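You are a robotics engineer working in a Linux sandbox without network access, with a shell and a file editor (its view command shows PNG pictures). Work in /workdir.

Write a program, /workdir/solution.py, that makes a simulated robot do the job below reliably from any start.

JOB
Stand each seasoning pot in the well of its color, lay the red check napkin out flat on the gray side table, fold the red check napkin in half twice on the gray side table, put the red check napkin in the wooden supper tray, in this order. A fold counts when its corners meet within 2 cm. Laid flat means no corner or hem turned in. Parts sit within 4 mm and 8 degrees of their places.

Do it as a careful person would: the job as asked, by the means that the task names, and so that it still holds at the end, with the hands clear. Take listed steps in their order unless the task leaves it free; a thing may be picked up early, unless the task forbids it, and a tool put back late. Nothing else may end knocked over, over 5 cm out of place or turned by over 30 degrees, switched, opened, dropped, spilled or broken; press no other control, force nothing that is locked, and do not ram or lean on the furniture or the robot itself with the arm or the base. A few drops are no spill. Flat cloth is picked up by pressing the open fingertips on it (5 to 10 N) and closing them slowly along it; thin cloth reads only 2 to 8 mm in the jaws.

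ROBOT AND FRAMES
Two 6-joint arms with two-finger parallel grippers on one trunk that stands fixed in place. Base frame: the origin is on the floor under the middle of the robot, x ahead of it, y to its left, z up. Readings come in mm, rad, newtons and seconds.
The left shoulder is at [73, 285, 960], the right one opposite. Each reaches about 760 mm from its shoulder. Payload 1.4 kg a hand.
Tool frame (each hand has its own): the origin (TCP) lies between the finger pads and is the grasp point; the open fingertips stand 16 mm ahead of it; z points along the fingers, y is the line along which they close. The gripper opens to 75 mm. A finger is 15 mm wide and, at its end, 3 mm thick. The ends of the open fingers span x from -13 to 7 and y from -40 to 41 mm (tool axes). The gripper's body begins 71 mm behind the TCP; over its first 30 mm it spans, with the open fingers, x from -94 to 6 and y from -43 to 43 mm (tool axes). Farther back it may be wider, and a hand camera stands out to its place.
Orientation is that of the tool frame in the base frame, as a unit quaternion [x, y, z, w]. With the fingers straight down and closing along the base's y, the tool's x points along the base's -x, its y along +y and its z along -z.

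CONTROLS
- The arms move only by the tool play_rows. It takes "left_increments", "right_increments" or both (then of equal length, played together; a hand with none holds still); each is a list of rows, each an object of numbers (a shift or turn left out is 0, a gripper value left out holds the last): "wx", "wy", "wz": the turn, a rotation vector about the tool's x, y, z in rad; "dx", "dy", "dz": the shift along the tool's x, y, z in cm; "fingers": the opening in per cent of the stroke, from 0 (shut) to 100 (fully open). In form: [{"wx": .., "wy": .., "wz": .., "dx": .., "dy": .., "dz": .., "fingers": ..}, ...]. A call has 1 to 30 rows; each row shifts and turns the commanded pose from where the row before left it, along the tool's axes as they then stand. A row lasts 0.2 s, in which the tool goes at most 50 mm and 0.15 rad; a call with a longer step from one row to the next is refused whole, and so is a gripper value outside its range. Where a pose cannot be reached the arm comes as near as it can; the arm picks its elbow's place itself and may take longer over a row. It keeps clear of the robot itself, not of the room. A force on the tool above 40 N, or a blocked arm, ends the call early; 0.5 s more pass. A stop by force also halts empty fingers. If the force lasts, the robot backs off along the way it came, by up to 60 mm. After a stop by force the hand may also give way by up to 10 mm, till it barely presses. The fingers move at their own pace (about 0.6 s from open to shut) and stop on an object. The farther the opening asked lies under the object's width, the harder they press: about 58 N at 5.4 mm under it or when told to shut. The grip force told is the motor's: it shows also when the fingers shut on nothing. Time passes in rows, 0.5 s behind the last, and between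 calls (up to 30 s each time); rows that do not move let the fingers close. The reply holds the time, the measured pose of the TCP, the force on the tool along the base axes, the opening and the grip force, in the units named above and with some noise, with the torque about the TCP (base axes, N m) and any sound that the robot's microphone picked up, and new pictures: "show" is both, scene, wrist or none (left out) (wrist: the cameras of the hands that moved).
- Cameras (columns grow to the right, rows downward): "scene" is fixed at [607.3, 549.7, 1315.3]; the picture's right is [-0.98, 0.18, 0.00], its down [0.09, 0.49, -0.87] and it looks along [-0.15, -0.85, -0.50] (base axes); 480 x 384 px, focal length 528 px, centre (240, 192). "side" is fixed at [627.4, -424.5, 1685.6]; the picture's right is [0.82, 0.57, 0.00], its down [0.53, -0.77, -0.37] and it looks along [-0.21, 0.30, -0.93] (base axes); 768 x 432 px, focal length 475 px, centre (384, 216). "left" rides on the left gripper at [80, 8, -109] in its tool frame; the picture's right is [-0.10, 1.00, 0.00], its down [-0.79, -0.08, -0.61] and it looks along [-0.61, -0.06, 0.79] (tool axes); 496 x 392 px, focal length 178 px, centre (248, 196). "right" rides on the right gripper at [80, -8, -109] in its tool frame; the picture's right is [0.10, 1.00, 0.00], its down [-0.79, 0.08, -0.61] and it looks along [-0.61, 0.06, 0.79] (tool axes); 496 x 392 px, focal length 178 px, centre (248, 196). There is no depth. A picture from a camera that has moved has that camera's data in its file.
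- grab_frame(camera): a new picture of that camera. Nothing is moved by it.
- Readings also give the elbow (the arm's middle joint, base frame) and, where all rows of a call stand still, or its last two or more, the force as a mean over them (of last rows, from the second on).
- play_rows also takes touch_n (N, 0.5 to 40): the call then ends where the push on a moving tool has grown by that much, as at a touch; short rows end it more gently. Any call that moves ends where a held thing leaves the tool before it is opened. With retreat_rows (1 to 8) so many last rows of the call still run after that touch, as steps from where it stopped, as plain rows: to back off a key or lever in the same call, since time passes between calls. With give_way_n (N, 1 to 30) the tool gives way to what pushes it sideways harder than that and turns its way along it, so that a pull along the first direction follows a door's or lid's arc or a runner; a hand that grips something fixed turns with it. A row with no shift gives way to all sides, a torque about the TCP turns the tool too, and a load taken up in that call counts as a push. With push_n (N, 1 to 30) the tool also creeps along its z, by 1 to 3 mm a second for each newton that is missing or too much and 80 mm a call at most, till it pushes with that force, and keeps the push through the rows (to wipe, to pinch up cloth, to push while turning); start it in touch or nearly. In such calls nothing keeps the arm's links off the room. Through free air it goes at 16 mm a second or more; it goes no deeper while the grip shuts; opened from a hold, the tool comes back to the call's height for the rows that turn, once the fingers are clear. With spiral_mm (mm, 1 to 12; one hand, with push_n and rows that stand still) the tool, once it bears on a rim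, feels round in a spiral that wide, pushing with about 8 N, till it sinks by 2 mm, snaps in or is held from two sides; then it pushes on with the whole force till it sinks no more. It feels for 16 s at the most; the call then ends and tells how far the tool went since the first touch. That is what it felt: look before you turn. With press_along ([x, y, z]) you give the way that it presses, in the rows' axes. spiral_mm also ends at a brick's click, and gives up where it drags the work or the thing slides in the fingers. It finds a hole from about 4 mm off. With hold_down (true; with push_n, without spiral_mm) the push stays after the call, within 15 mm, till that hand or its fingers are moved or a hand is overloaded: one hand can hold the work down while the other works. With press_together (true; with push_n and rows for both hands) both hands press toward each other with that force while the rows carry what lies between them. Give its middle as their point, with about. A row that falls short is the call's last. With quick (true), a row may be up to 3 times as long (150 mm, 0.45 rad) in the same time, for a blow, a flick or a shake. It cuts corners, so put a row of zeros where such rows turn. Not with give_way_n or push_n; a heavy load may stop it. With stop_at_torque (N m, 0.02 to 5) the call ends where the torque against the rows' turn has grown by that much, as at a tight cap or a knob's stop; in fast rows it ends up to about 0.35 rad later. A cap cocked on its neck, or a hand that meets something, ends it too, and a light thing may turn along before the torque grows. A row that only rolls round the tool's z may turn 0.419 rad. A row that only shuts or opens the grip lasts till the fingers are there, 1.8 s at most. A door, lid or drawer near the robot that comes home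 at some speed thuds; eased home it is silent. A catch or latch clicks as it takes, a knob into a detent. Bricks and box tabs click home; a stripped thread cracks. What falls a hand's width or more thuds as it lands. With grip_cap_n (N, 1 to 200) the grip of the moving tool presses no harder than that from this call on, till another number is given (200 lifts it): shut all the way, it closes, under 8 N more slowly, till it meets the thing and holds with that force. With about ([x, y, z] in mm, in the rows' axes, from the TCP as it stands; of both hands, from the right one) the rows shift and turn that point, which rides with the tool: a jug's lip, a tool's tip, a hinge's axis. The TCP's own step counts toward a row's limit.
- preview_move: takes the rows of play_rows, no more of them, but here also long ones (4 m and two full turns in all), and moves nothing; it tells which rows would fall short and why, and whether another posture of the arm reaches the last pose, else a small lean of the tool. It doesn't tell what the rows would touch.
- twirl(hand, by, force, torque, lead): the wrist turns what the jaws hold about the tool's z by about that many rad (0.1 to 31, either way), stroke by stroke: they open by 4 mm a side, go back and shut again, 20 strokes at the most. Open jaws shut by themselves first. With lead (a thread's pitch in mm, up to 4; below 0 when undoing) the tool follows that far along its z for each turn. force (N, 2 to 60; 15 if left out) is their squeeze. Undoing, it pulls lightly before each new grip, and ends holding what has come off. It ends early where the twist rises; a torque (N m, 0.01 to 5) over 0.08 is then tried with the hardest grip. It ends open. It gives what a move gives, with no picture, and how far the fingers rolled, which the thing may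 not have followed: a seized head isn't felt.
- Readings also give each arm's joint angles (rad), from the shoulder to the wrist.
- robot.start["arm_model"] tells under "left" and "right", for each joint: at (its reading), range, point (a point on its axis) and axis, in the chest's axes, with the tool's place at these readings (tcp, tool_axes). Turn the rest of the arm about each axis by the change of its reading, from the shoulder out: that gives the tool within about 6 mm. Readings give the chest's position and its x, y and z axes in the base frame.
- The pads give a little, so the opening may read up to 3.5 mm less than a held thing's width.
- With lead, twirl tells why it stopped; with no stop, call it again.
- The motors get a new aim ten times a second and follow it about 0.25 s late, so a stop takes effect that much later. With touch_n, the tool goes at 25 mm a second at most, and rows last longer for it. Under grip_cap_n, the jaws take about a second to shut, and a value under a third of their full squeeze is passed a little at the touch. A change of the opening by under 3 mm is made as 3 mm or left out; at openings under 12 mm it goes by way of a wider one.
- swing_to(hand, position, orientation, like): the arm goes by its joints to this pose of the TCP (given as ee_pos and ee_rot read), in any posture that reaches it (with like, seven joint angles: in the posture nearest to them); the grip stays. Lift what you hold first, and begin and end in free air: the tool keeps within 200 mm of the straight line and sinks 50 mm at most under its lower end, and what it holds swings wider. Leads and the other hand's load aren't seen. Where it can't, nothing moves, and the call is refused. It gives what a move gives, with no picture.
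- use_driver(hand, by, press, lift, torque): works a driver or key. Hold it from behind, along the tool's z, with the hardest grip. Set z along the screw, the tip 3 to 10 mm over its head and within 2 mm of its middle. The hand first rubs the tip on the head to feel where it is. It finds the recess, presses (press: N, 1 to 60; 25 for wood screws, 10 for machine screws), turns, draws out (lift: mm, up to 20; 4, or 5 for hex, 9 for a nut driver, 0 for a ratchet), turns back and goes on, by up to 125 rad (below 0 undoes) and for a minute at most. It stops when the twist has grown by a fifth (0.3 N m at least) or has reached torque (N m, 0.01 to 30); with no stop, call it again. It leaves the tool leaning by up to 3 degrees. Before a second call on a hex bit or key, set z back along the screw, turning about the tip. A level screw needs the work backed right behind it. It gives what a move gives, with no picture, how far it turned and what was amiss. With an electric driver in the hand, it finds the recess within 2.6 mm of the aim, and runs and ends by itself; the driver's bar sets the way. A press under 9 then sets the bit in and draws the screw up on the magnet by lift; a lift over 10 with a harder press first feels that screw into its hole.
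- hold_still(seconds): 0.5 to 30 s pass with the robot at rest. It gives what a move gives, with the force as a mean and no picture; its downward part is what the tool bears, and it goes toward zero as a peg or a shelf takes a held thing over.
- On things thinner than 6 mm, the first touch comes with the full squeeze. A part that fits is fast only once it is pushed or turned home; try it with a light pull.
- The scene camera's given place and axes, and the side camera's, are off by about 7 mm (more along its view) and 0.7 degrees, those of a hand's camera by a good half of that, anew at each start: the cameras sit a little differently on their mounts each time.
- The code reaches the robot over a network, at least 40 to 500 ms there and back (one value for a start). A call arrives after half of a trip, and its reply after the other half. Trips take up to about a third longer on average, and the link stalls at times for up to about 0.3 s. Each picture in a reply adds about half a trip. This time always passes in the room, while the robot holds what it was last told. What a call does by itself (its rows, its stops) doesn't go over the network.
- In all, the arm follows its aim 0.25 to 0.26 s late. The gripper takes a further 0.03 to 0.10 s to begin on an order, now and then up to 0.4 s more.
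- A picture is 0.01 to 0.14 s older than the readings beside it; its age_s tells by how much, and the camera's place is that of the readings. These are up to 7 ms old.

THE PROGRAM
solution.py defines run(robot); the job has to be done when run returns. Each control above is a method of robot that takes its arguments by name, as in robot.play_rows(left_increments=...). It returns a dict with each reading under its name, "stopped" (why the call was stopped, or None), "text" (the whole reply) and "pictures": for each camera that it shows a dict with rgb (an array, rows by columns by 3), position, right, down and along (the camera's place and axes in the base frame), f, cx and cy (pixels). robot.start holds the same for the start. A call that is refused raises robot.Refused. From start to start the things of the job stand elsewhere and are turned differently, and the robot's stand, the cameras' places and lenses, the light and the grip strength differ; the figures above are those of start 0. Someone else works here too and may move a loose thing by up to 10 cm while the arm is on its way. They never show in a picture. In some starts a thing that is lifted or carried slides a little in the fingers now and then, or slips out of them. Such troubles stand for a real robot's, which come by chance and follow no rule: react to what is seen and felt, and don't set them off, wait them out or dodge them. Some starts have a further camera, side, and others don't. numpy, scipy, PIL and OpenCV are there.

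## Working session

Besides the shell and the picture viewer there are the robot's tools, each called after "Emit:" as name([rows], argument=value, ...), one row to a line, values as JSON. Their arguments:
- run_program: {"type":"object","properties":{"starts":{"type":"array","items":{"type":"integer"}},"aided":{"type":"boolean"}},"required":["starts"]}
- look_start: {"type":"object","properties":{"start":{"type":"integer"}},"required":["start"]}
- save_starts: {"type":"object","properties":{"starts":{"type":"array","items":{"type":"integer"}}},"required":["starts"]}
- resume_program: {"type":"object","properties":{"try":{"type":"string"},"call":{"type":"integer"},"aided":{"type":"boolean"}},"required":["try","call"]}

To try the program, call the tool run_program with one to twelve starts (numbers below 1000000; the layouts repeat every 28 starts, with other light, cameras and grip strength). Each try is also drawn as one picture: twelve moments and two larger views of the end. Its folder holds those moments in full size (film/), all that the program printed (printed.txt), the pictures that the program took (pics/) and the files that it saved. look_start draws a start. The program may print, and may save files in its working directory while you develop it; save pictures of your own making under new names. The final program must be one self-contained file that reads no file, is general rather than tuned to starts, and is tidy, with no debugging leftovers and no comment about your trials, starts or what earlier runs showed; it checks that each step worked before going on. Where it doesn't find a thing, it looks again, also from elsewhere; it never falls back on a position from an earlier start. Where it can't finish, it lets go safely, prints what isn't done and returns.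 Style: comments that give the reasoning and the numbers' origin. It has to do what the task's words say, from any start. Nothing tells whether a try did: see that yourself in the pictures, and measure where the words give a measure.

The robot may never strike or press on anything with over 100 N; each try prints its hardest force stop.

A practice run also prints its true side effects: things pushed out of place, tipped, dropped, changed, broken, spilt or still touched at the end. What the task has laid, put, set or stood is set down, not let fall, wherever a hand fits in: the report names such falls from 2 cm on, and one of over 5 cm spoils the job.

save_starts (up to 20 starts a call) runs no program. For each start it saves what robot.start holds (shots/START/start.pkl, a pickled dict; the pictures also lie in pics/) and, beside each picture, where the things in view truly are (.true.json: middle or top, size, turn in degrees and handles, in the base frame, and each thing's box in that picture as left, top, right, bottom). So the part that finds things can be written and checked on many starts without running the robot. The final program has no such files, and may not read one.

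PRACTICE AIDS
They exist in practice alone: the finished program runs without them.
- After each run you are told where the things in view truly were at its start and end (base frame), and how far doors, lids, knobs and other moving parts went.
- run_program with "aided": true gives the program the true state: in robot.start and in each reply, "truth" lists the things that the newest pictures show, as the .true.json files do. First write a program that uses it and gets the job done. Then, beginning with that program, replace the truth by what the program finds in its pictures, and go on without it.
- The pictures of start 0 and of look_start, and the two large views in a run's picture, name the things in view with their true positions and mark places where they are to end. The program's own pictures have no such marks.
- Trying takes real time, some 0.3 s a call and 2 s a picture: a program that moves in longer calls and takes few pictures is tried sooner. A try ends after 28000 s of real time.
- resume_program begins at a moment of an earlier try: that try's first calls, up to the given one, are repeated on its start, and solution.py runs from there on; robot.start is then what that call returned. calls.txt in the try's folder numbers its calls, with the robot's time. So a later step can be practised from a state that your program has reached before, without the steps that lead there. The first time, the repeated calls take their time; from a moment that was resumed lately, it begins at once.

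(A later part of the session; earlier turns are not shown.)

View /workdir/v.png

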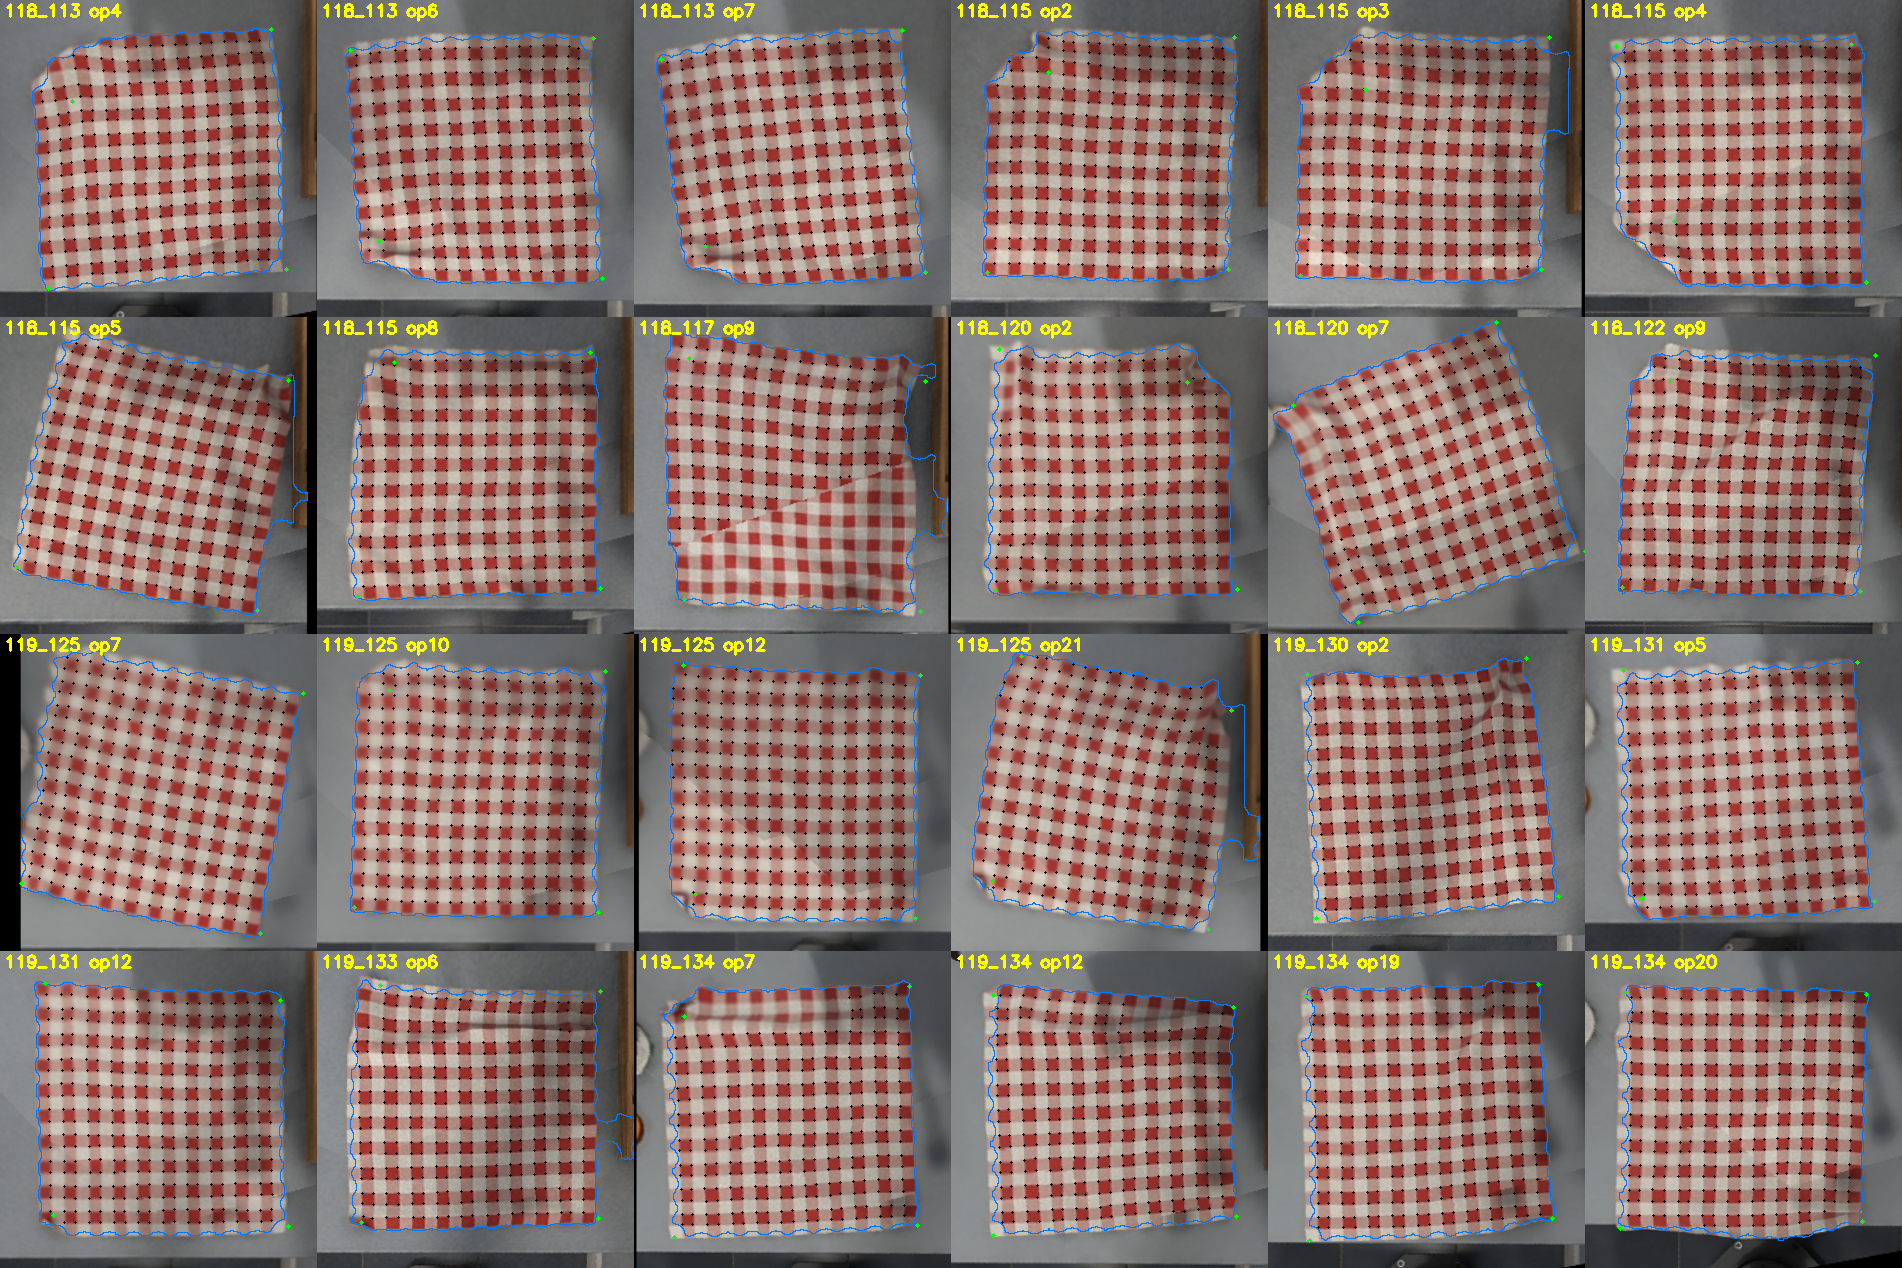

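```bash
cd /workdir && wc -l src/*.py && cat src/60_clothsight.py
```

```text
   195 src/10_geometry.py
   101 src/20_view.py
   232 src/30_calib.py
   245 src/40_rig.py
   167 src/50_potsight.py
   182 src/55_pots.py
   196 src/60_clothsight.py
   300 src/70_clothmoves.py
   127 src/72_scoop.py
   305 src/75_spread.py
   133 src/80_fold.py
  2183 total


# ---------------------------------------------------------- seeing the napkin
CHECK, CHECKS = 14.8, 20   # the napkin has 20 by 20 checks: red where two stripes cross, pink on one, white on none


def disc(pixels):
    return cv2.getStructuringElement(cv2.MORPH_ELLIPSE, (pixels, pixels))


class Sight:
    """A level region seen from above, each point in the view that looks down on it most steeply."""

    def __init__(self, views, low, high, z):
        # The two hands' views disagree by some mm, so only those of the last hand are joined.
        planes = [Map(view, low, high, z, 1.5) for view in views if view.name == views[-1].name]
        self.plane, self.xy = planes[0], planes[0].xy
        merit = np.array([cv2.erode(plane.seen, disc(5)) / (1 + (plane.lean(self.xy) ** 2).sum(2)) for plane in planes])
        best = merit.argmax(0)[None, ..., None]
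        self.rgb = np.take_along_axis(np.array([plane.rgb for plane in planes]), best, 0)[0]
        self.seen = (merit.max(0) > 0).astype(np.float32)
        u, v = chroma(cv2.GaussianBlur(self.rgb, (0, 0), 0.7))
        # Red has u near 1.3, and pink a third of that; both less in a glaring light. Wood is yellower.
        tinted = (u > 0.22) & (v < 0.28) & (self.seen > 0)
        red = np.percentile(u[tinted], 80) if tinted.any() else 1.3
        tinted = (u > np.clip(0.19 * red, 0.13, 0.22)) & (v < 0.28) & (self.seen > 0)
        closed = cv2.morphologyEx(np.pad(tinted, 20).astype(np.uint8), cv2.MORPH_CLOSE, disc(19))[20:-20, 20:-20]
        self.reddish = cv2.morphologyEx(closed, cv2.MORPH_OPEN, disc(5))
        count, labels, stats, _ = cv2.connectedComponentsWithStats(self.reddish)
        self.cloth = (labels == 1 + stats[1:, 4].argmax() if count > 1 else labels > 0).astype(np.float32)
        self.points = self.xy[self.cloth > 0]
        self.area = len(self.points) * 1.5 ** 2
        # The number of stripes at each point.
        red = np.percentile(u[self.cloth > 0], 88) if self.area else 1.3
        self.stripes = (np.interp(u / red, [0.06, 0.33, 0.9], [0, 1, 2]) * tinted.any() * (v < 0.35) * self.seen).astype(np.float32)
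        self.patches = patches(self)
        # Raised cloth is displaced differently in each view, which breaks the checks where two of them meet.
        self.parts = [Sight([view], low, high, z) for view in views if len(views) > 1]

    def read(self, layer, xy):
        return self.plane.read(layer, np.asarray(xy)[..., :2])

    def reach(self, point, direction):
        """How far the napkin goes on from this point."""
        return (self.read(self.cloth, point[:2] + np.arange(0, 250, 0.5)[:, None] * unit(direction[:2])) > 0.5).sum() / 2

    def shift_in(self, view, point, guess=np.zeros(3), most=13):
        """How far the cloth round `point` lies from here in another view, and how badly the two match.
        The pattern repeats after two checks, so only at a corner can it be sought more than one check from the `guess`."""
        near = Sight([view], point + guess - 60, point + guess + 60, self.plane.z)
        weight = near.seen * np.exp(-0.5 * ((near.xy - (point + guess)[:2]) ** 2).sum(2) / 25 ** 2)
        shifts = guess[:2] + np.mgrid[-most:most + 1, -most:most + 1].reshape(2, -1).T
        misfit = np.array([(weight * (near.stripes - self.read(self.stripes, near.xy - shift)) ** 2).sum()
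                           for shift in shifts]) / (weight.sum() + 1e-6)
        return at(shifts[misfit < misfit.min() + 0.01].mean(0), 0), misfit.min()

    def outline(self, point, along, out):
        """Points of the napkin's outline from `point` on, 5 mm apart, until it turns off by 35 degrees."""
        offsets = [0.0] * 5
        for s in range(5, 300, 5):
            across = offsets[-1] + np.arange(-12, 13)
            inside = self.read(self.cloth, point + s * along + across[:, None] * out) > 0.5
            offset = across[0] + inside.sum()
            if not inside[:3].all() or inside[-3:].any() or abs(offset - offsets[-5]) > 17:
                break
            offsets.append(offset)
        return point + 5 * np.arange(len(offsets) - 4)[:, None] * along + np.array(offsets[4:])[:, None] * out


def junctions(sight):
    """Places where a red, a white and two pink checks meet, and the direction to the red one."""
    step = sight.plane.step
    grid = np.mgrid[-7:8, -7:8].transpose(1, 2, 0) * step
    window = (np.linalg.norm(grid, axis=2) < 10.6).astype(np.float32)
    window /= window.sum()
    level = sight.stripes - 1
    angles = np.arange(0, 360, 10)
    misfit = []
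    for angle in angles:
        pattern = np.tanh(grid @ rot_z(np.radians(angle - 45))[:2, :2] / 2.5).mean(2).astype(np.float32)
        misfit.append((window * pattern ** 2).sum() - 2 * cv2.filter2D(level, -1, window * pattern))
    misfit = np.array(misfit) + cv2.filter2D(level ** 2, -1, window)
    least = misfit.min(0)
    i, j = np.nonzero((least < 0.14) & (least == cv2.erode(least, disc(11))))
    # Places and directions between the samples come from weighted means round each minimum.
    weight = np.exp(-misfit / 0.03).astype(np.float32)
    sums = [cv2.blur(layer, (5, 5))[i, j] for layer in
            (weight.sum(0), weight.sum(0)[..., None] * sight.xy, np.tensordot(weight, circle(36), (0, 0)))]
    places, reds = sums[1] / sums[0][:, None], unit(sums[2])
    # At a hem the table passes for a white check, but not for a pink one.
    across = 8 * reds[:, ::-1] * [-1, 1]
    true = np.minimum(sight.read(sight.stripes, places + across), sight.read(sight.stripes, places - across)) > 0.45
    return places[true], reds[true]


STEPS = np.array([[1, 0], [0, 1], [-1, 0], [0, -1]])


def linked(places, reds):
    """Which junctions are neighbours. Only the sides of whole checks count, so that a link
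    does not jump from one layer of cloth to another that happens to lie alike."""
    way = places[None] - places[:, None]
    along = unit(way)
    slant = (along * reds[:, None]).sum(2)
    mirrored = reds[:, None] - 2 * slant[..., None] * along   # a neighbour's red check is the mirror image
    links = ((abs(np.linalg.norm(way, axis=2) - CHECK) < 4.5) & (abs(abs(slant) - 0.69) < 0.23)
             & ((mirrored * reds[None]).sum(2) > 0.9))
    links = (links & links.T).astype(np.float32)
    diagonal = (links @ links == 2) & ~np.eye(len(places), dtype=bool)
    return (links > 0) & (diagonal.astype(np.float32) @ links > 0)


class Patch:
    """A piece of the napkin whose checks can be followed without a break. `nodes` holds, for each
    junction's column and row, its place and the directions of rising columns and rows there.
    `hems` holds, for each of the STEPS, the junctions in the last line before a hem."""

    def __init__(self, sight, places, reds, links, seed, taken):
        self.nodes = {}
        queue = [((0, 0), seed)]
        for index, k in queue:
            if index not in self.nodes and not taken[k]:
                axes = rot_z(np.radians(bearing(reds[k]) - bearing((-1.0) ** np.array(index))))[:2, :2].T
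                self.nodes[index], taken[k] = (places[k], axes), True
                queue += [(tuple(index + STEPS[(STEPS @ axes @ (places[j] - places[k])).argmax()]), j)
                          for j in np.flatnonzero(links[k])]
        self.hems = []
        for out in STEPS:
            last = [index for index in self.nodes if tuple(index + out) not in self.nodes
                    and abs(self.hem_depth(sight, index, out) - CHECK) < 4.5]
            lines = [out @ index for index in last]
            self.hems.append([index for index in last if out @ index == max(lines, key=lines.count)])

    def lines(self):
        """For each of the STEPS, how many of them lead to the last line of junctions."""
        return np.array([out @ hem[0] if hem else max(out @ index for index in self.nodes)
                         for out, hem in zip(STEPS, self.hems)])

    def frame(self, heading):
        """The middle's column and row, and the step that leads towards `heading`."""
        lines = self.lines()
        middle = (lines[:2] - lines[2:]) / 2
        return middle, STEPS[(STEPS @ self.around(middle, 5)[1] @ towards(heading)[:2]).argmax()]

    def steps_across(self, step):
        """The number of steps from the first line of junctions to the last one."""
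        return self.lines()[STEPS @ step != 0].sum()

    def around(self, index, reach=2.0):
        """The place at this column and row, which need not be whole, and the steps to the next ones."""
        offsets = np.array(list(self.nodes)) - index
        weight = 1 / (1 + ((offsets / reach) ** 2).sum(1, keepdims=True)) ** 2
        places = np.array([place for place, _ in self.nodes.values()])
        fit = np.linalg.lstsq(weight * np.c_[np.ones(len(offsets)), offsets], weight * places, rcond=None)[0]
        return fit[0], fit[1:]

    def shows(self, sight, index, out):
        """Whether there is cloth at this column and row, unlike the table farther `out`. Of all checks the pink
        ones differ least from the table, by 0.22, and the table differs from itself by up to 0.12."""
        point, steps = self.around(index)
        grid = np.mgrid[-1:2:2, -1:2:2].reshape(2, -1).T * 0.75
        here, beyond = (np.log(1 + sight.read(sight.rgb, p + grid).mean(0)) for p in (point, point + 18 * unit(out @ steps)))
        return np.linalg.norm(here - beyond) > 0.16

    def hem_depth(self, sight, index, out):
        """How far beyond a junction, in the grid's direction `out`, the checks end on the bare table; or 0."""
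        place, axes = self.nodes[index]
        red = (-1.0) ** np.array(index)   # towards the stripes
        along = (red * (out == 0)) @ axes
        depths = np.arange(3, 28.0)
        lines = place + depths[:, None, None] * (out @ axes) + CHECK / 2 * np.array([[-1], [0.7], [1], [1.3]]) * along
        stripes = sight.read(sight.stripes, lines)
        plain, striped, level = stripes[:, 0], stripes[:, 1:].mean(1), 1 + (red @ out > 0)
        if (sight.read(sight.seen, lines).min() < 0.9 or max(striped[-7:].mean(), plain[-7:].mean()) > 0.25
                or abs(striped[:7].mean() - level) > 0.5 or abs(plain[:7].mean() - level + 1) > 0.45):
            return 0
        return depths[3] + (striped[3:] > 0.4 * striped[2:7].mean()).sum() - 0.5


def patches(sight):
    """All patches, the largest first."""
    places, reds = junctions(sight)
    links = linked(places, reds)
    taken = ~links.any(1)
    found = [Patch(sight, places, reds, links, seed, taken) for seed in np.argsort(-links.sum(1)) if not taken[seed]]
    return sorted(found, key=lambda patch: -len(patch.nodes))


def lies_flat(sight):
    """All checks have to show, the outermost ones too: a corner or hem that is turned in leaves bare table there."""
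    patch = sight.patches[0] if sight.patches else None
    if not patch or len(patch.nodes) < 345 or any(patch.steps_across(step) != CHECKS - 2 for step in STEPS[:2]):
        return False
    middle, half = patch.frame(0)[0], (CHECKS - 1) / 2
    return all(patch.shows(sight, middle + half * out + s * along, out)
               for out, along in zip(STEPS, np.roll(STEPS, 1, 0)) for s in np.linspace(-half, half, CHECKS))
```

```bash
cd /workdir && cat src/70_clothmoves.py src/72_scoop.py
```

```text
# ------------------------------------------------------------- handling cloth
TABLE_FRONT = -250.0      # in the room's frame, as are all places below
TIP = np.array([6.0, 0, 16])   # the end of the fingers' edge that touches first when the hand leans
CLOTH_Z = TABLE_Z + 3
# The orientations a hand may take, as heading, lean and tilt in the frame of the cloth it holds.
# The ridge that a pinch raises runs along that frame's x at the headings 0 and 180.
ANGLE_GRID = np.mgrid[-180:180:15, 4:69:8, -45:46:15].reshape(3, -1).T
TURNS = np.array([aim(heading, lean) @ rot_x(np.radians(tilt)) for heading, lean, tilt in ANGLE_GRID])
HOVER = 80.0   # over the cloth, where a hand is clear of any heap
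PINCH_OPENING, RIDGE_OPENING = 44.0, 73.0
BARRED = 1e4   # the cost of what cannot be done


def degrees_between(A, B):
    """The angles between all orientations of one stack and all of another."""
    return np.degrees(np.arccos(np.clip((A.reshape(-1, 9) @ B.reshape(-1, 9).T - 1) / 2, -1, 1)))


def tip(rig, hand):
    p, R = rig.tool(hand)
    return p + R @ TIP


def tip_pose(point, R):
    return point - R @ TIP, R


class Station:
    """A point on the way of one or both hands: where their fingertips are, how the cloth between
    the fingers is turned, and how much it matters that they don't twist it. The hands in `strokes` bear
    on the table, and need room along a straight stroke from there: upwards for a pinch, which takes
    both fingertips, or sideways for smoothing, which takes the one that goes ahead."""

    def __init__(self, tips, frame, care=1.0, strokes=()):
        self.tips, self.frame, self.care, self.strokes = tips, frame, care, dict(strokes)

    def choices(self, rig, hand, opening, margin):
        """The orientations that the arm reaches and that have room, their costs, and the arm's balls."""
        stroke, across = self.strokes.get(hand, np.zeros(3)), TURNS[:, :, 1] @ self.frame.T
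        if stroke[2]:
            k = np.flatnonzero((ANGLE_GRID[:, 2] == 0) & (ANGLE_GRID[:, 1] > 10))
        else:
            k, opening = np.flatnonzero((across @ stroke) * across[:, 2] < 1), 25
        points = [self.tips[hand] + s * self.strokes[hand] for s in (1, 0.5) if hand in self.strokes] + [self.tips[hand]]
        for point in points:
            p, R = tip_pose(point, self.frame @ TURNS[k])
            q = posture(hand, p - rig.cal.shift(hand, R), R)[0] - rig.cal.joint_error(hand, HOME_JOINTS)
            slack = np.minimum(q - JOINT_MIN, JOINT_MAX - q).min(1)
            reached = slack > 0.06 + margin / 150
            k, slack = k[reached], slack[reached]
        poses = [tip_pose(point, self.frame @ TURNS[k]) for point in points]
        gap = np.min([np.minimum(rig.clearance(hand, pose, opening), over_work(rig, hand_points(hand, pose, opening)))
                      for pose in poses], 0)
        twist, _, tilt = np.degrees(np.arcsin(TURNS[k, :, 1].T.clip(-1, 1)))
        lean = (ANGLE_GRID[k, 1] - 12) / 30
        cost = self.care * ((twist / 20) ** 2 + (tilt / 35) ** 2) + lean ** 2 + 5 * ramp(slack, 0.35, 0.08) + 4 * ramp(gap, 16, 4)
        balls = np.concatenate([arm_balls(hand, pose) for pose in poses[::-1]], -2)
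        return poses[0][1][gap > 4], cost[gap > 4], balls[gap > 4]


def over_work(rig, points):
    """The least gap between a hand's points and the tray's walls or, but for the fingers, the table."""
    u, v, z = np.moveaxis(within(rig.cal.tray, points), -1, 0)
    outside = np.maximum(abs(u) - TRAY_HALF[0], abs(v) - TRAY_HALF[1])
    inside = np.minimum(BAY_HALF[0] - abs(u - BAY[0]), BAY_HALF[1] - abs(v))
    return np.minimum(np.max([outside, inside, z - TRAY_RIM_Z], 0).min(-1), z[..., FINGER_POINTS:].min(-1) - CLOTH_Z)


def plan_way(rig, stations, opening, held=False, margin=0):
    """The cost and each hand's poses at all stations; None if there is no such way.
    With `held`, the way goes on from the hands' present orientations.

    Each hand's cheapest chain of orientations is found by dynamic programming. The hands take
    turns at it, each keeping clear of the other's last chain."""
    choices = {}
    for i in np.argsort([not station.strokes for station in stations], kind="stable"):
        for hand in stations[i].tips:
            choices[hand, i] = stations[i].choices(rig, hand, opening, margin)
            if not len(choices[hand, i][0]):
                return None
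    hands, chosen, costs = list(stations[-1].tips), {}, {}
    for hand in hands * len(hands):
        total, before, faced, back = np.zeros(1), rig.goal(hand)[1][None] if held else None, None, {}
        for i in [i for i, station in enumerate(stations) if hand in station.tips]:
            R, cost, balls = choices[hand, i]
            other = OTHER[hand], i
            if other in choices:
                # At first the other hand is only known to need room round its fingertips.
                theirs = choices[other][2]
                gap = gap_between(balls, theirs[chosen[other]] if other in chosen else theirs[0, :1] + [0, 0, 30, 15]) - margin
                cost = cost + 2 * ramp(gap, 15, 0) + np.maximum(-gap, 0) + BARRED * (gap < -6)
            turn = np.zeros((1, len(R))) if before is None else degrees_between(before, R)
            # A hand that is turned by half a turn looks as good as before, but it has wrung the cloth.
            facing = R[:, :, 1] @ stations[i].frame[:, 1] > 0
            wrung = before is not None and facing != (faced if back else before[:, :, 1] @ stations[i].frame[:, 1] > 0)[:, None]
            ways = total[:, None] + (turn / 25) ** 2 + BARRED * (turn > 55) + 500 * stations[i].care * wrung
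            back[i], total, before, faced = ways.argmin(0), ways.min(0) + cost, R, facing
        k, costs[hand] = total.argmin(), total.min()
        for i in reversed(back):
            chosen[hand, i], k = k, back[i][k]
    if max(costs.values()) > BARRED:
        return None
    return sum(costs.values()), [{hand: tip_pose(point, choices[hand, i][0][chosen[hand, i]])
                                  for hand, point in station.tips.items()} for i, station in enumerate(stations)]


def taking(tips, frame, care):
    """The stations for pinching these points, one hand after the other. The hand that holds already may lean aside."""
    stations, holding = [], {}
    for hand, point in tips.items():
        stations.append(Station({**holding, hand: point}, frame, 2 * care, {hand: HOVER * UP}))
        holding[hand] = point + 10 * UP
    return stations


def paths(way):
    return {hand: [poses[hand] for poses in way] for hand in way[0]}


def held_way(rig, stations, opening):
    """A way on from here for what the hands hold, which the robot itself agrees with; or None."""
    for margin in (0, 12, 24):
        plan = plan_way(rig, stations, opening, True, margin)
        if plan and rig.allows(paths(plan[1])):
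            return plan[1]
    return None


def follow(rig, way, step=20):
    """Go through these poses. If the cloth slips from one hand, the other still has to set it down."""
    while way:
        stopped = rig.move(paths(way), step=step)
        if not stopped:
            return
        if "left the tool" not in stopped:
            raise Trouble(stopped)
        far = [sum(np.linalg.norm(rig.tool(hand)[0] - poses[hand][0]) for hand in poses) for poses in way]
        way = way[min(np.argmin(far) + 1, len(way) - 1):]


def press_way(hand, point, R):
    """Leaning fingers skid outwards under a push straight down; a push that leans back as much doesn't."""
    out = outward(hand, point)
    return unit(-UP - sum(d * np.tan(share * np.arcsin(R[:, 2] @ d)) for d, share in ((out, 0.8), (np.cross(UP, out), 0.4))))


def press_cloth(rig, hands, rows, newtons, **options):
    """Play the same rows with these hands while they press on the table. Returns why they stopped early, or None."""
    turns = [rig.tool(hand)[1] for hand in hands]
    ways = [press_way(hand, tip(rig, hand), R) for hand, R in zip(hands, turns)]
    return rig.play({hand: rows for hand in hands}, push_n=-newtons * np.mean(ways, 0)[2],
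                    press_along=unit(sum(way @ R for way, R in zip(ways, turns))).tolist(), **options)


def holds_cloth(rig, hand):
    return 0.4 < rig.opening(hand) < 15   # empty fingers read 0, one thickness about 1


def touch(rig, hand, point, R, opening, newtons):
    """From above, press the open fingertips on this point of the cloth."""
    way = press_way(hand, point, R)
    near = tip_pose(point + 5 * way / way[2], R)
    rig.go({hand: [(near[0] + 25 * UP, R)]}, opening=opening)
    rig.go({hand: [near]}, step=12)
    rig.settle(hand, near, 1.5)
    press_cloth(rig, [hand], [{}] * 5, newtons)
    # The soft wrist comes to rest askew, and a finger that bears harder would drag the cloth from under the other.
    tilts = []
    for _ in range(4):
        R = rig.tool(hand)[1]
        tilt = np.arcsin(R[2, 1])
        tilts.append(np.degrees(tilt))
        if abs(tilt) < np.radians(0.25):
            break
        turn = -tilt * np.cross(R[:, 1], UP) @ R
        press_cloth(rig, [hand], [dict(zip(("wx", "wy", "wz"), turn.clip(-0.08, 0.08))), {}], newtons, about=TIP.tolist())
    LOG('   pressed', hand, within(rig.room, point)[:2], ANGLES(R), tip(rig, hand) - point, 'tilts', np.array(tilts), rig.reading[hand + '_moment'])


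def work_fingers(rig, hands, opening, stride, newtons=None):
    """Bring the fingers to this opening by `stride` mm a row, pressing on the table if `newtons` is given.
    Cloth that buckles between them may pass for a thing that has left them, which ends the call."""
    for _ in range(4):
        start = min(max(rig.opening(hand) for hand in hands), 75)
        rows = [{"fingers": mm / 0.75} for mm in np.linspace(start, opening, 2 + int(abs(start - opening) / stride))[1:]]
        if not (press_cloth(rig, hands, rows, newtons) if newtons else rig.play({hand: rows for hand in hands})):
            return


def pinch(rig, hand, point, R, inward):
    """Press the fingertips on the cloth, shut them and lift a little. True if they hold it.
    The second attempt is firmer, and is made `inward` of the first."""
    for again in (0, 1):
        touch(rig, hand, point + again * inward, R, PINCH_OPENING + 6 * again, 6 + 3 * again)
        work_fingers(rig, [hand], 0, 12, 6 + 3 * again)
        rig.move({hand: [tip_pose(tip(rig, hand) + 8 * UP, R)]}, step=10)
        LOG('   pinched', tip(rig, hand) - point, 'w', rig.opening(hand), 't', rig.reading['t'])
        if holds_cloth(rig, hand):
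            return True
    return False


def take(rig, way, sight=None, inward=np.zeros(3)):
    """Pinch the cloth as planned by `taking`. With the `sight` that the plan rests on, each hand first looks
    from close by where its point really is. Returns the points taken; if one hand fails, both
    let go, and it returns None."""
    hands = list(way[-1])
    turns = {hand: poses[hand][1] for hand, poses in zip(hands, way)}
    points = {hand: poses[hand][0] + poses[hand][1] @ TIP for hand, poses in zip(hands, way)}
    for hand in hands[::-1] if sight else ():
        rig.travel(hand, tip_pose(points[hand] + HOVER * UP, turns[hand]), opening=PINCH_OPENING)
        shift, misfit = sight.shift_in(rig.look(hand), points[hand])
        LOG('   close', hand, shift[:2], round(misfit, 2))
        if misfit < 0.2:   # flat cloth matches to 0.05; what stands up does not match at all
            points[hand] = points[hand] + shift
        if hand != hands[0]:
            rig.park(hand)
    for i, hand in enumerate(hands):
        if i:
            follow(rig, [{hands[0]: tip_pose(points[hands[0]] + 10 * UP, way[1][hands[0]][1])}])
        rig.travel(hand, tip_pose(points[hand] + HOVER * UP, turns[hand]), opening=PINCH_OPENING)
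        if not (rig.allows({hand: [tip_pose(points[hand], turns[hand])]}) and pinch(rig, hand, points[hand], turns[hand], inward)):
            let_go(rig, hands[i::-1])
            return None
    return points


def let_go(rig, hands, opening=36):
    rig.grip({hand: opening for hand in hands})
    withdraw(rig, hands)


def unpinch(rig, hand, stroke):
    """Press, ease the grip and slide along `stroke`, which draws the pinch's ridge flat."""
    press_cloth(rig, [hand], [{}] * 4, 5)
    slide = dict(zip(("dx", "dy", "dz"), stroke @ rig.tool(hand)[1] / 120))
    press_cloth(rig, [hand], [{"fingers": 14 / 0.75}] + 12 * [slide], 4)


def withdraw(rig, hands):
    """Draw open fingers back along themselves, and up."""
    for hand in hands:
        p, R = rig.tool(hand)
        ways = [[(first, R), (at(first - back * outward(hand, p), max(first[2], 835)), R)]
                for first in (p - 25 * R[:, 2] + 10 * UP, p + 30 * UP) for back in (0, 25, 60, -25)]
        rig.go({hand: max(ways, key=lambda way: min(min(rig.slack(hand, pose), rig.clearance(hand, pose, rig.opening(hand)) / 30, 0.1)
                                                    for pose in way))}, step=20)


def footprint(rig, sight):
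    """Points of the table that have cloth on them. What stands up also hides the table behind it,
    but another piece of table in each view."""
    solid = np.all([(part.reddish > 0) | (part.seen < 1) for part in [sight] + sight.parts], 0)
    return on_table(rig, sight.xy[solid & (sight.cloth > 0)])


def ahead(rig):
    return rot_z(rig.room[2])[:, 0]


def on_table(rig, points):
    return points[within(rig.room, np.c_[points, 0 * points[:, 0]])[:, 0] > TABLE_FRONT + 14]


def slide_way(rig, pins, centre, turn, goal):
    """The plan for sliding the napkin by these points, so that `centre` comes to `goal` and it turns by so many degrees."""
    line, stations = bearing(pins["left"] - pins["right"]), []
    for s in np.linspace(0, 1, 3 + int(abs(turn) / 20)):
        tips = {hand: centre + s * (goal - centre) + rot_z(np.radians(s * turn)) @ (p - centre) for hand, p in pins.items()}
        stray = max([0] + [TABLE_FRONT + 20 - within(rig.room, p)[0] for p in tips.values() if s])
        stations.append(Station({hand: p + stray * ahead(rig) for hand, p in tips.items()}, rot_z(np.radians(line + s * turn)), 0.5))
    return plan_way(rig, stations, 10)


def slide(rig, way):
    """The cloth clings to two shut fingertips, and its layers to each other, better than to the table."""
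    depth = {}
    for hand, (p, R) in way[0].items():
        rig.travel(hand, (p + 70 * UP, R), opening=0)
        rig.go({hand: [(p + 8 * UP, R)]}, step=12)
        rig.settle(hand, (p + 8 * UP, R), 1.5)
        press_cloth(rig, [hand], [{}] * 6, 4)
        depth[hand] = CLOTH_Z - tip(rig, hand)[2] + 5   # the arm's give makes a steady push of this
        rig.move({hand: [(p + 15 * UP, R)]}, step=10)
    LOG('   slide', [(within(rig.room, p + R @ TIP)[:2].round().tolist(), ANGLES(R)) for p, R in way[0].values()], depth)
    follow(rig, [{hand: (p - depth[hand] * UP, R) for hand, (p, R) in poses.items()} for poses in way], step=8)
    # The soft arms lag behind under the table's friction.
    for _ in range(2):
        follow(rig, [{hand: (rig.goal(hand)[0] + at(p - rig.tool(hand)[0], 0), R) for hand, (p, R) in way[-1].items()}], step=5)
    LOG('   lag', [(way[-1][hand][0] - rig.tool(hand)[0]) for hand in SIDE])
    withdraw(rig, SIDE)
    return True


def cheapest(plans):
    plans = [plan for plan in plans if plan]
    LOG('   plans', [round(plan[0]) for plan in plans])
    return min(plans, key=lambda plan: plan[0])[1] if plans else None


# ------------------------------------------------- taking a hem by its faces
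# A pinch leaves a ridge and a curled corner. But a hem that has been slid over the table's edge
# can be taken by its faces, and stays as smooth as it was.
OVERHANG = 26.0
INSET = 22.0              # of the fingers from the corners
SCOOP_OPENING = 70.0


def abreast(rig, points, tilt, care):
    """A station for a hem that runs along the table's edge, with the fingers tilted towards the robot."""
    return Station(points, rot_z(rig.room[2]) @ rot_y(np.radians(tilt)) @ rot_z(np.pi / 2), care)


def carrying(rig, origins, way):
    """Stations along a way of (x, height, tilt), which counts from each hand's origin on the table."""
    return [abreast(rig, {hand: at(p, CLOTH_Z + z) + x * ahead(rig) for hand, p in origins.items()}, tilt, 2 + 4 * ramp(z, 60, 20))
            for x, z, tilt in way]


def on_line(rig, points, x):
    return {hand: place(rig.room, [x, within(rig.room, p)[1], CLOTH_Z]) for hand, p in points.items()}


def scoop_point(rig, edge, tilt, x, z, opening):
    """The point between the fingertips when the outer one is at this x and z from the cloth's edge."""
    t = np.radians(-tilt)
    return edge + rot_z(rig.room[2]) @ [x + opening / 2 * np.cos(t), 0, z + opening / 2 * np.sin(t)]


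class Scooping:
    """Taking the end of a `piece` of napkin with both hands, or first sliding it to where that can be done.
    The piece tells its points by `abreast`, the stations that follow by `onward`, and goes on by `carry`."""

    def __init__(self, rig, piece):
        self.rig, self.piece, self.edges = rig, piece, piece.abreast(0)
        self.sliding = self.scooping = None

    def plan_scoop(self, edges):
        """The cost, the fingers' tilt, how far they push the end back before they shut, and their orientations.
        Where the table is close to the trunk, the wrists have room for little tilt only."""
        rig = self.rig
        for tilt, push in ((-28, 0), (-21, 0), (-21, 10), (-15, 12), (-12, 20)):
            ends = [abreast(rig, {hand: scoop_point(rig, p, tilt, x, z, opening) for hand, p in edges.items()}, tilt, 3000)
                    for x, z, opening in ((3, -15, SCOOP_OPENING), (17 + push, 3, 0))]
            plan = plan_way(rig, ends + self.piece.onward(rig, edges, push), 40)
            if plan and plan[0] < 400:
                return plan[0] + 3 * (tilt + 28 + push), tilt, push, {hand: R for hand, (_, R) in plan[1][0].items()}
        return None

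    def pins(self):
        """Points behind the edges by which the napkin can be slid."""
        sight, chord = self.piece.sight, unit(self.edges["left"] - self.edges["right"])
        inner, pins = cv2.erode(sight.cloth, disc(13)), {}
        for hand, sign in SIDE.items():
            points = [self.piece.abreast(depth)[hand] - sign * more * chord for depth in (60, 80, 45) for more in (0, 15, 30)]
            pins[hand] = next((p for p in points if sight.read(inner, p[None])[0] > 0.5 and len(on_table(self.rig, p[None, :2]))), None)
        return pins

    def plan(self):
        """Plan the next step, and return its cost."""
        rig, edges = self.rig, self.edges
        if all(-7 < TABLE_FRONT - OVERHANG - within(rig.room, p)[0] < 11 for p in edges.values()):
            self.scooping = self.plan_scoop(edges)
            if self.scooping:
                return self.scooping[0] / 3
        chord, pins, best = edges["left"] - edges["right"], self.pins(), BARRED
        width, turn = np.linalg.norm(chord), wrap(bearing(ahead(rig)) + 90 - bearing(chord))
        if abs(turn) > 115 or any(pin is None for pin in pins.values()):
            return BARRED
        for y in (313, 335, 352) if width > 180 else (300, 340, 380):
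            goals = {hand: place(rig.room, [TABLE_FRONT - OVERHANG, y + sign * width / 2, CLOTH_Z]) for hand, sign in SIDE.items()}
            sliding = slide_way(rig, pins, sum(edges.values()) / 2, turn, sum(goals.values()) / 2)
            scooping = sliding and self.plan_scoop(goals)
            if scooping and sliding[0] + scooping[0] < best:
                best, self.sliding = sliding[0] + scooping[0], sliding[1]
        return best / 3 + 80 + 0.6 * abs(turn) if self.sliding else BARRED

    def scoop(self):
        """Pass the outer fingers under the overhanging end, lift it on them and shut. True if both hands hold it."""
        rig, (_, tilt, push, turns) = self.rig, self.scooping
        edges, error = dict(self.edges), dict.fromkeys(SIDE, 0)
        low = -min(17, SCOOP_OPENING * np.sin(np.radians(-tilt)) - 1)
        first = -5 + low * np.tan(np.radians(tilt))
        last = first + 17 + push

        def pose(hand, x, z, opening=SCOOP_OPENING):
            if z < 4:
                x = min(x, TABLE_FRONT - 9 - within(rig.room, edges[hand])[0])
            return tip_pose(scoop_point(rig, edges[hand], tilt, x, z, opening) + error[hand], turns[hand])

        for hand in SIDE:
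            rig.travel(hand, pose(hand, first - 4, 50), opening=SCOOP_OPENING)
            shift, misfit = self.piece.sight.shift_in(rig.look(hand), edges[hand] + 45 * ahead(rig))
            LOG('   close', hand, shift[:2], round(misfit, 2))
            # The slanting view misjudges the shift along the edge.
            edges[hand] = edges[hand] + (misfit < 0.25) * (shift @ ahead(rig)) * ahead(rig)
            rig.go({hand: [pose(hand, first - 7, 8), pose(hand, first - 3, low)]}, step=10)
            rig.settle(hand, pose(hand, first, low), 1.2)
            error[hand] = rig.goal(hand)[0] - pose(hand, first, low)[0]
        DEBUG_SYM(rig, 'low')
        rig.move({hand: [pose(hand, first + 10, low), pose(hand, first + 13, 3), pose(hand, last, 5)] for hand in SIDE}, step=5)
        DEBUG_SYM(rig, 'up')
        if any(np.linalg.norm(rig.goal(hand)[0] - error[hand] - rig.tool(hand)[0]) > 8 for hand in SIDE):
            LOG('OP caught')
            return False   # a finger has caught on the table's edge
        for opening in (45, 25, 10, 0):
            rig.move({hand: [pose(hand, last, 5, opening)] for hand in SIDE}, step=5, opening=opening)
        work_fingers(rig, SIDE, 0, 5)
        DEBUG_SYM(rig, 'shut')
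        return all(holds_cloth(rig, hand) for hand in SIDE)

    def run(self):
        """False if the end could not be taken."""
        rig = self.rig
        LOG('OP', 'scoop' + type(self.piece).__name__ if self.scooping else 'slide', [within(rig.room, p)[:2].round().tolist() for p in self.edges.values()], self.scooping and (round(self.scooping[0]), self.scooping[1:3], [ANGLES(R) for R in self.scooping[3].values()]))
        if not self.scooping:
            return slide(rig, self.sliding)
        way = self.scoop() and held_way(rig, self.piece.onward(rig, {hand: tip(rig, hand) for hand in SIDE}, self.scooping[2]), 20)
        if not way:
            LOG('OP undo')
            let_go(rig, SIDE, max(30, rig.opening("left")))
            return False
        self.piece.carry(rig, way)
        let_go(rig, SIDE, 14)
        return True
```

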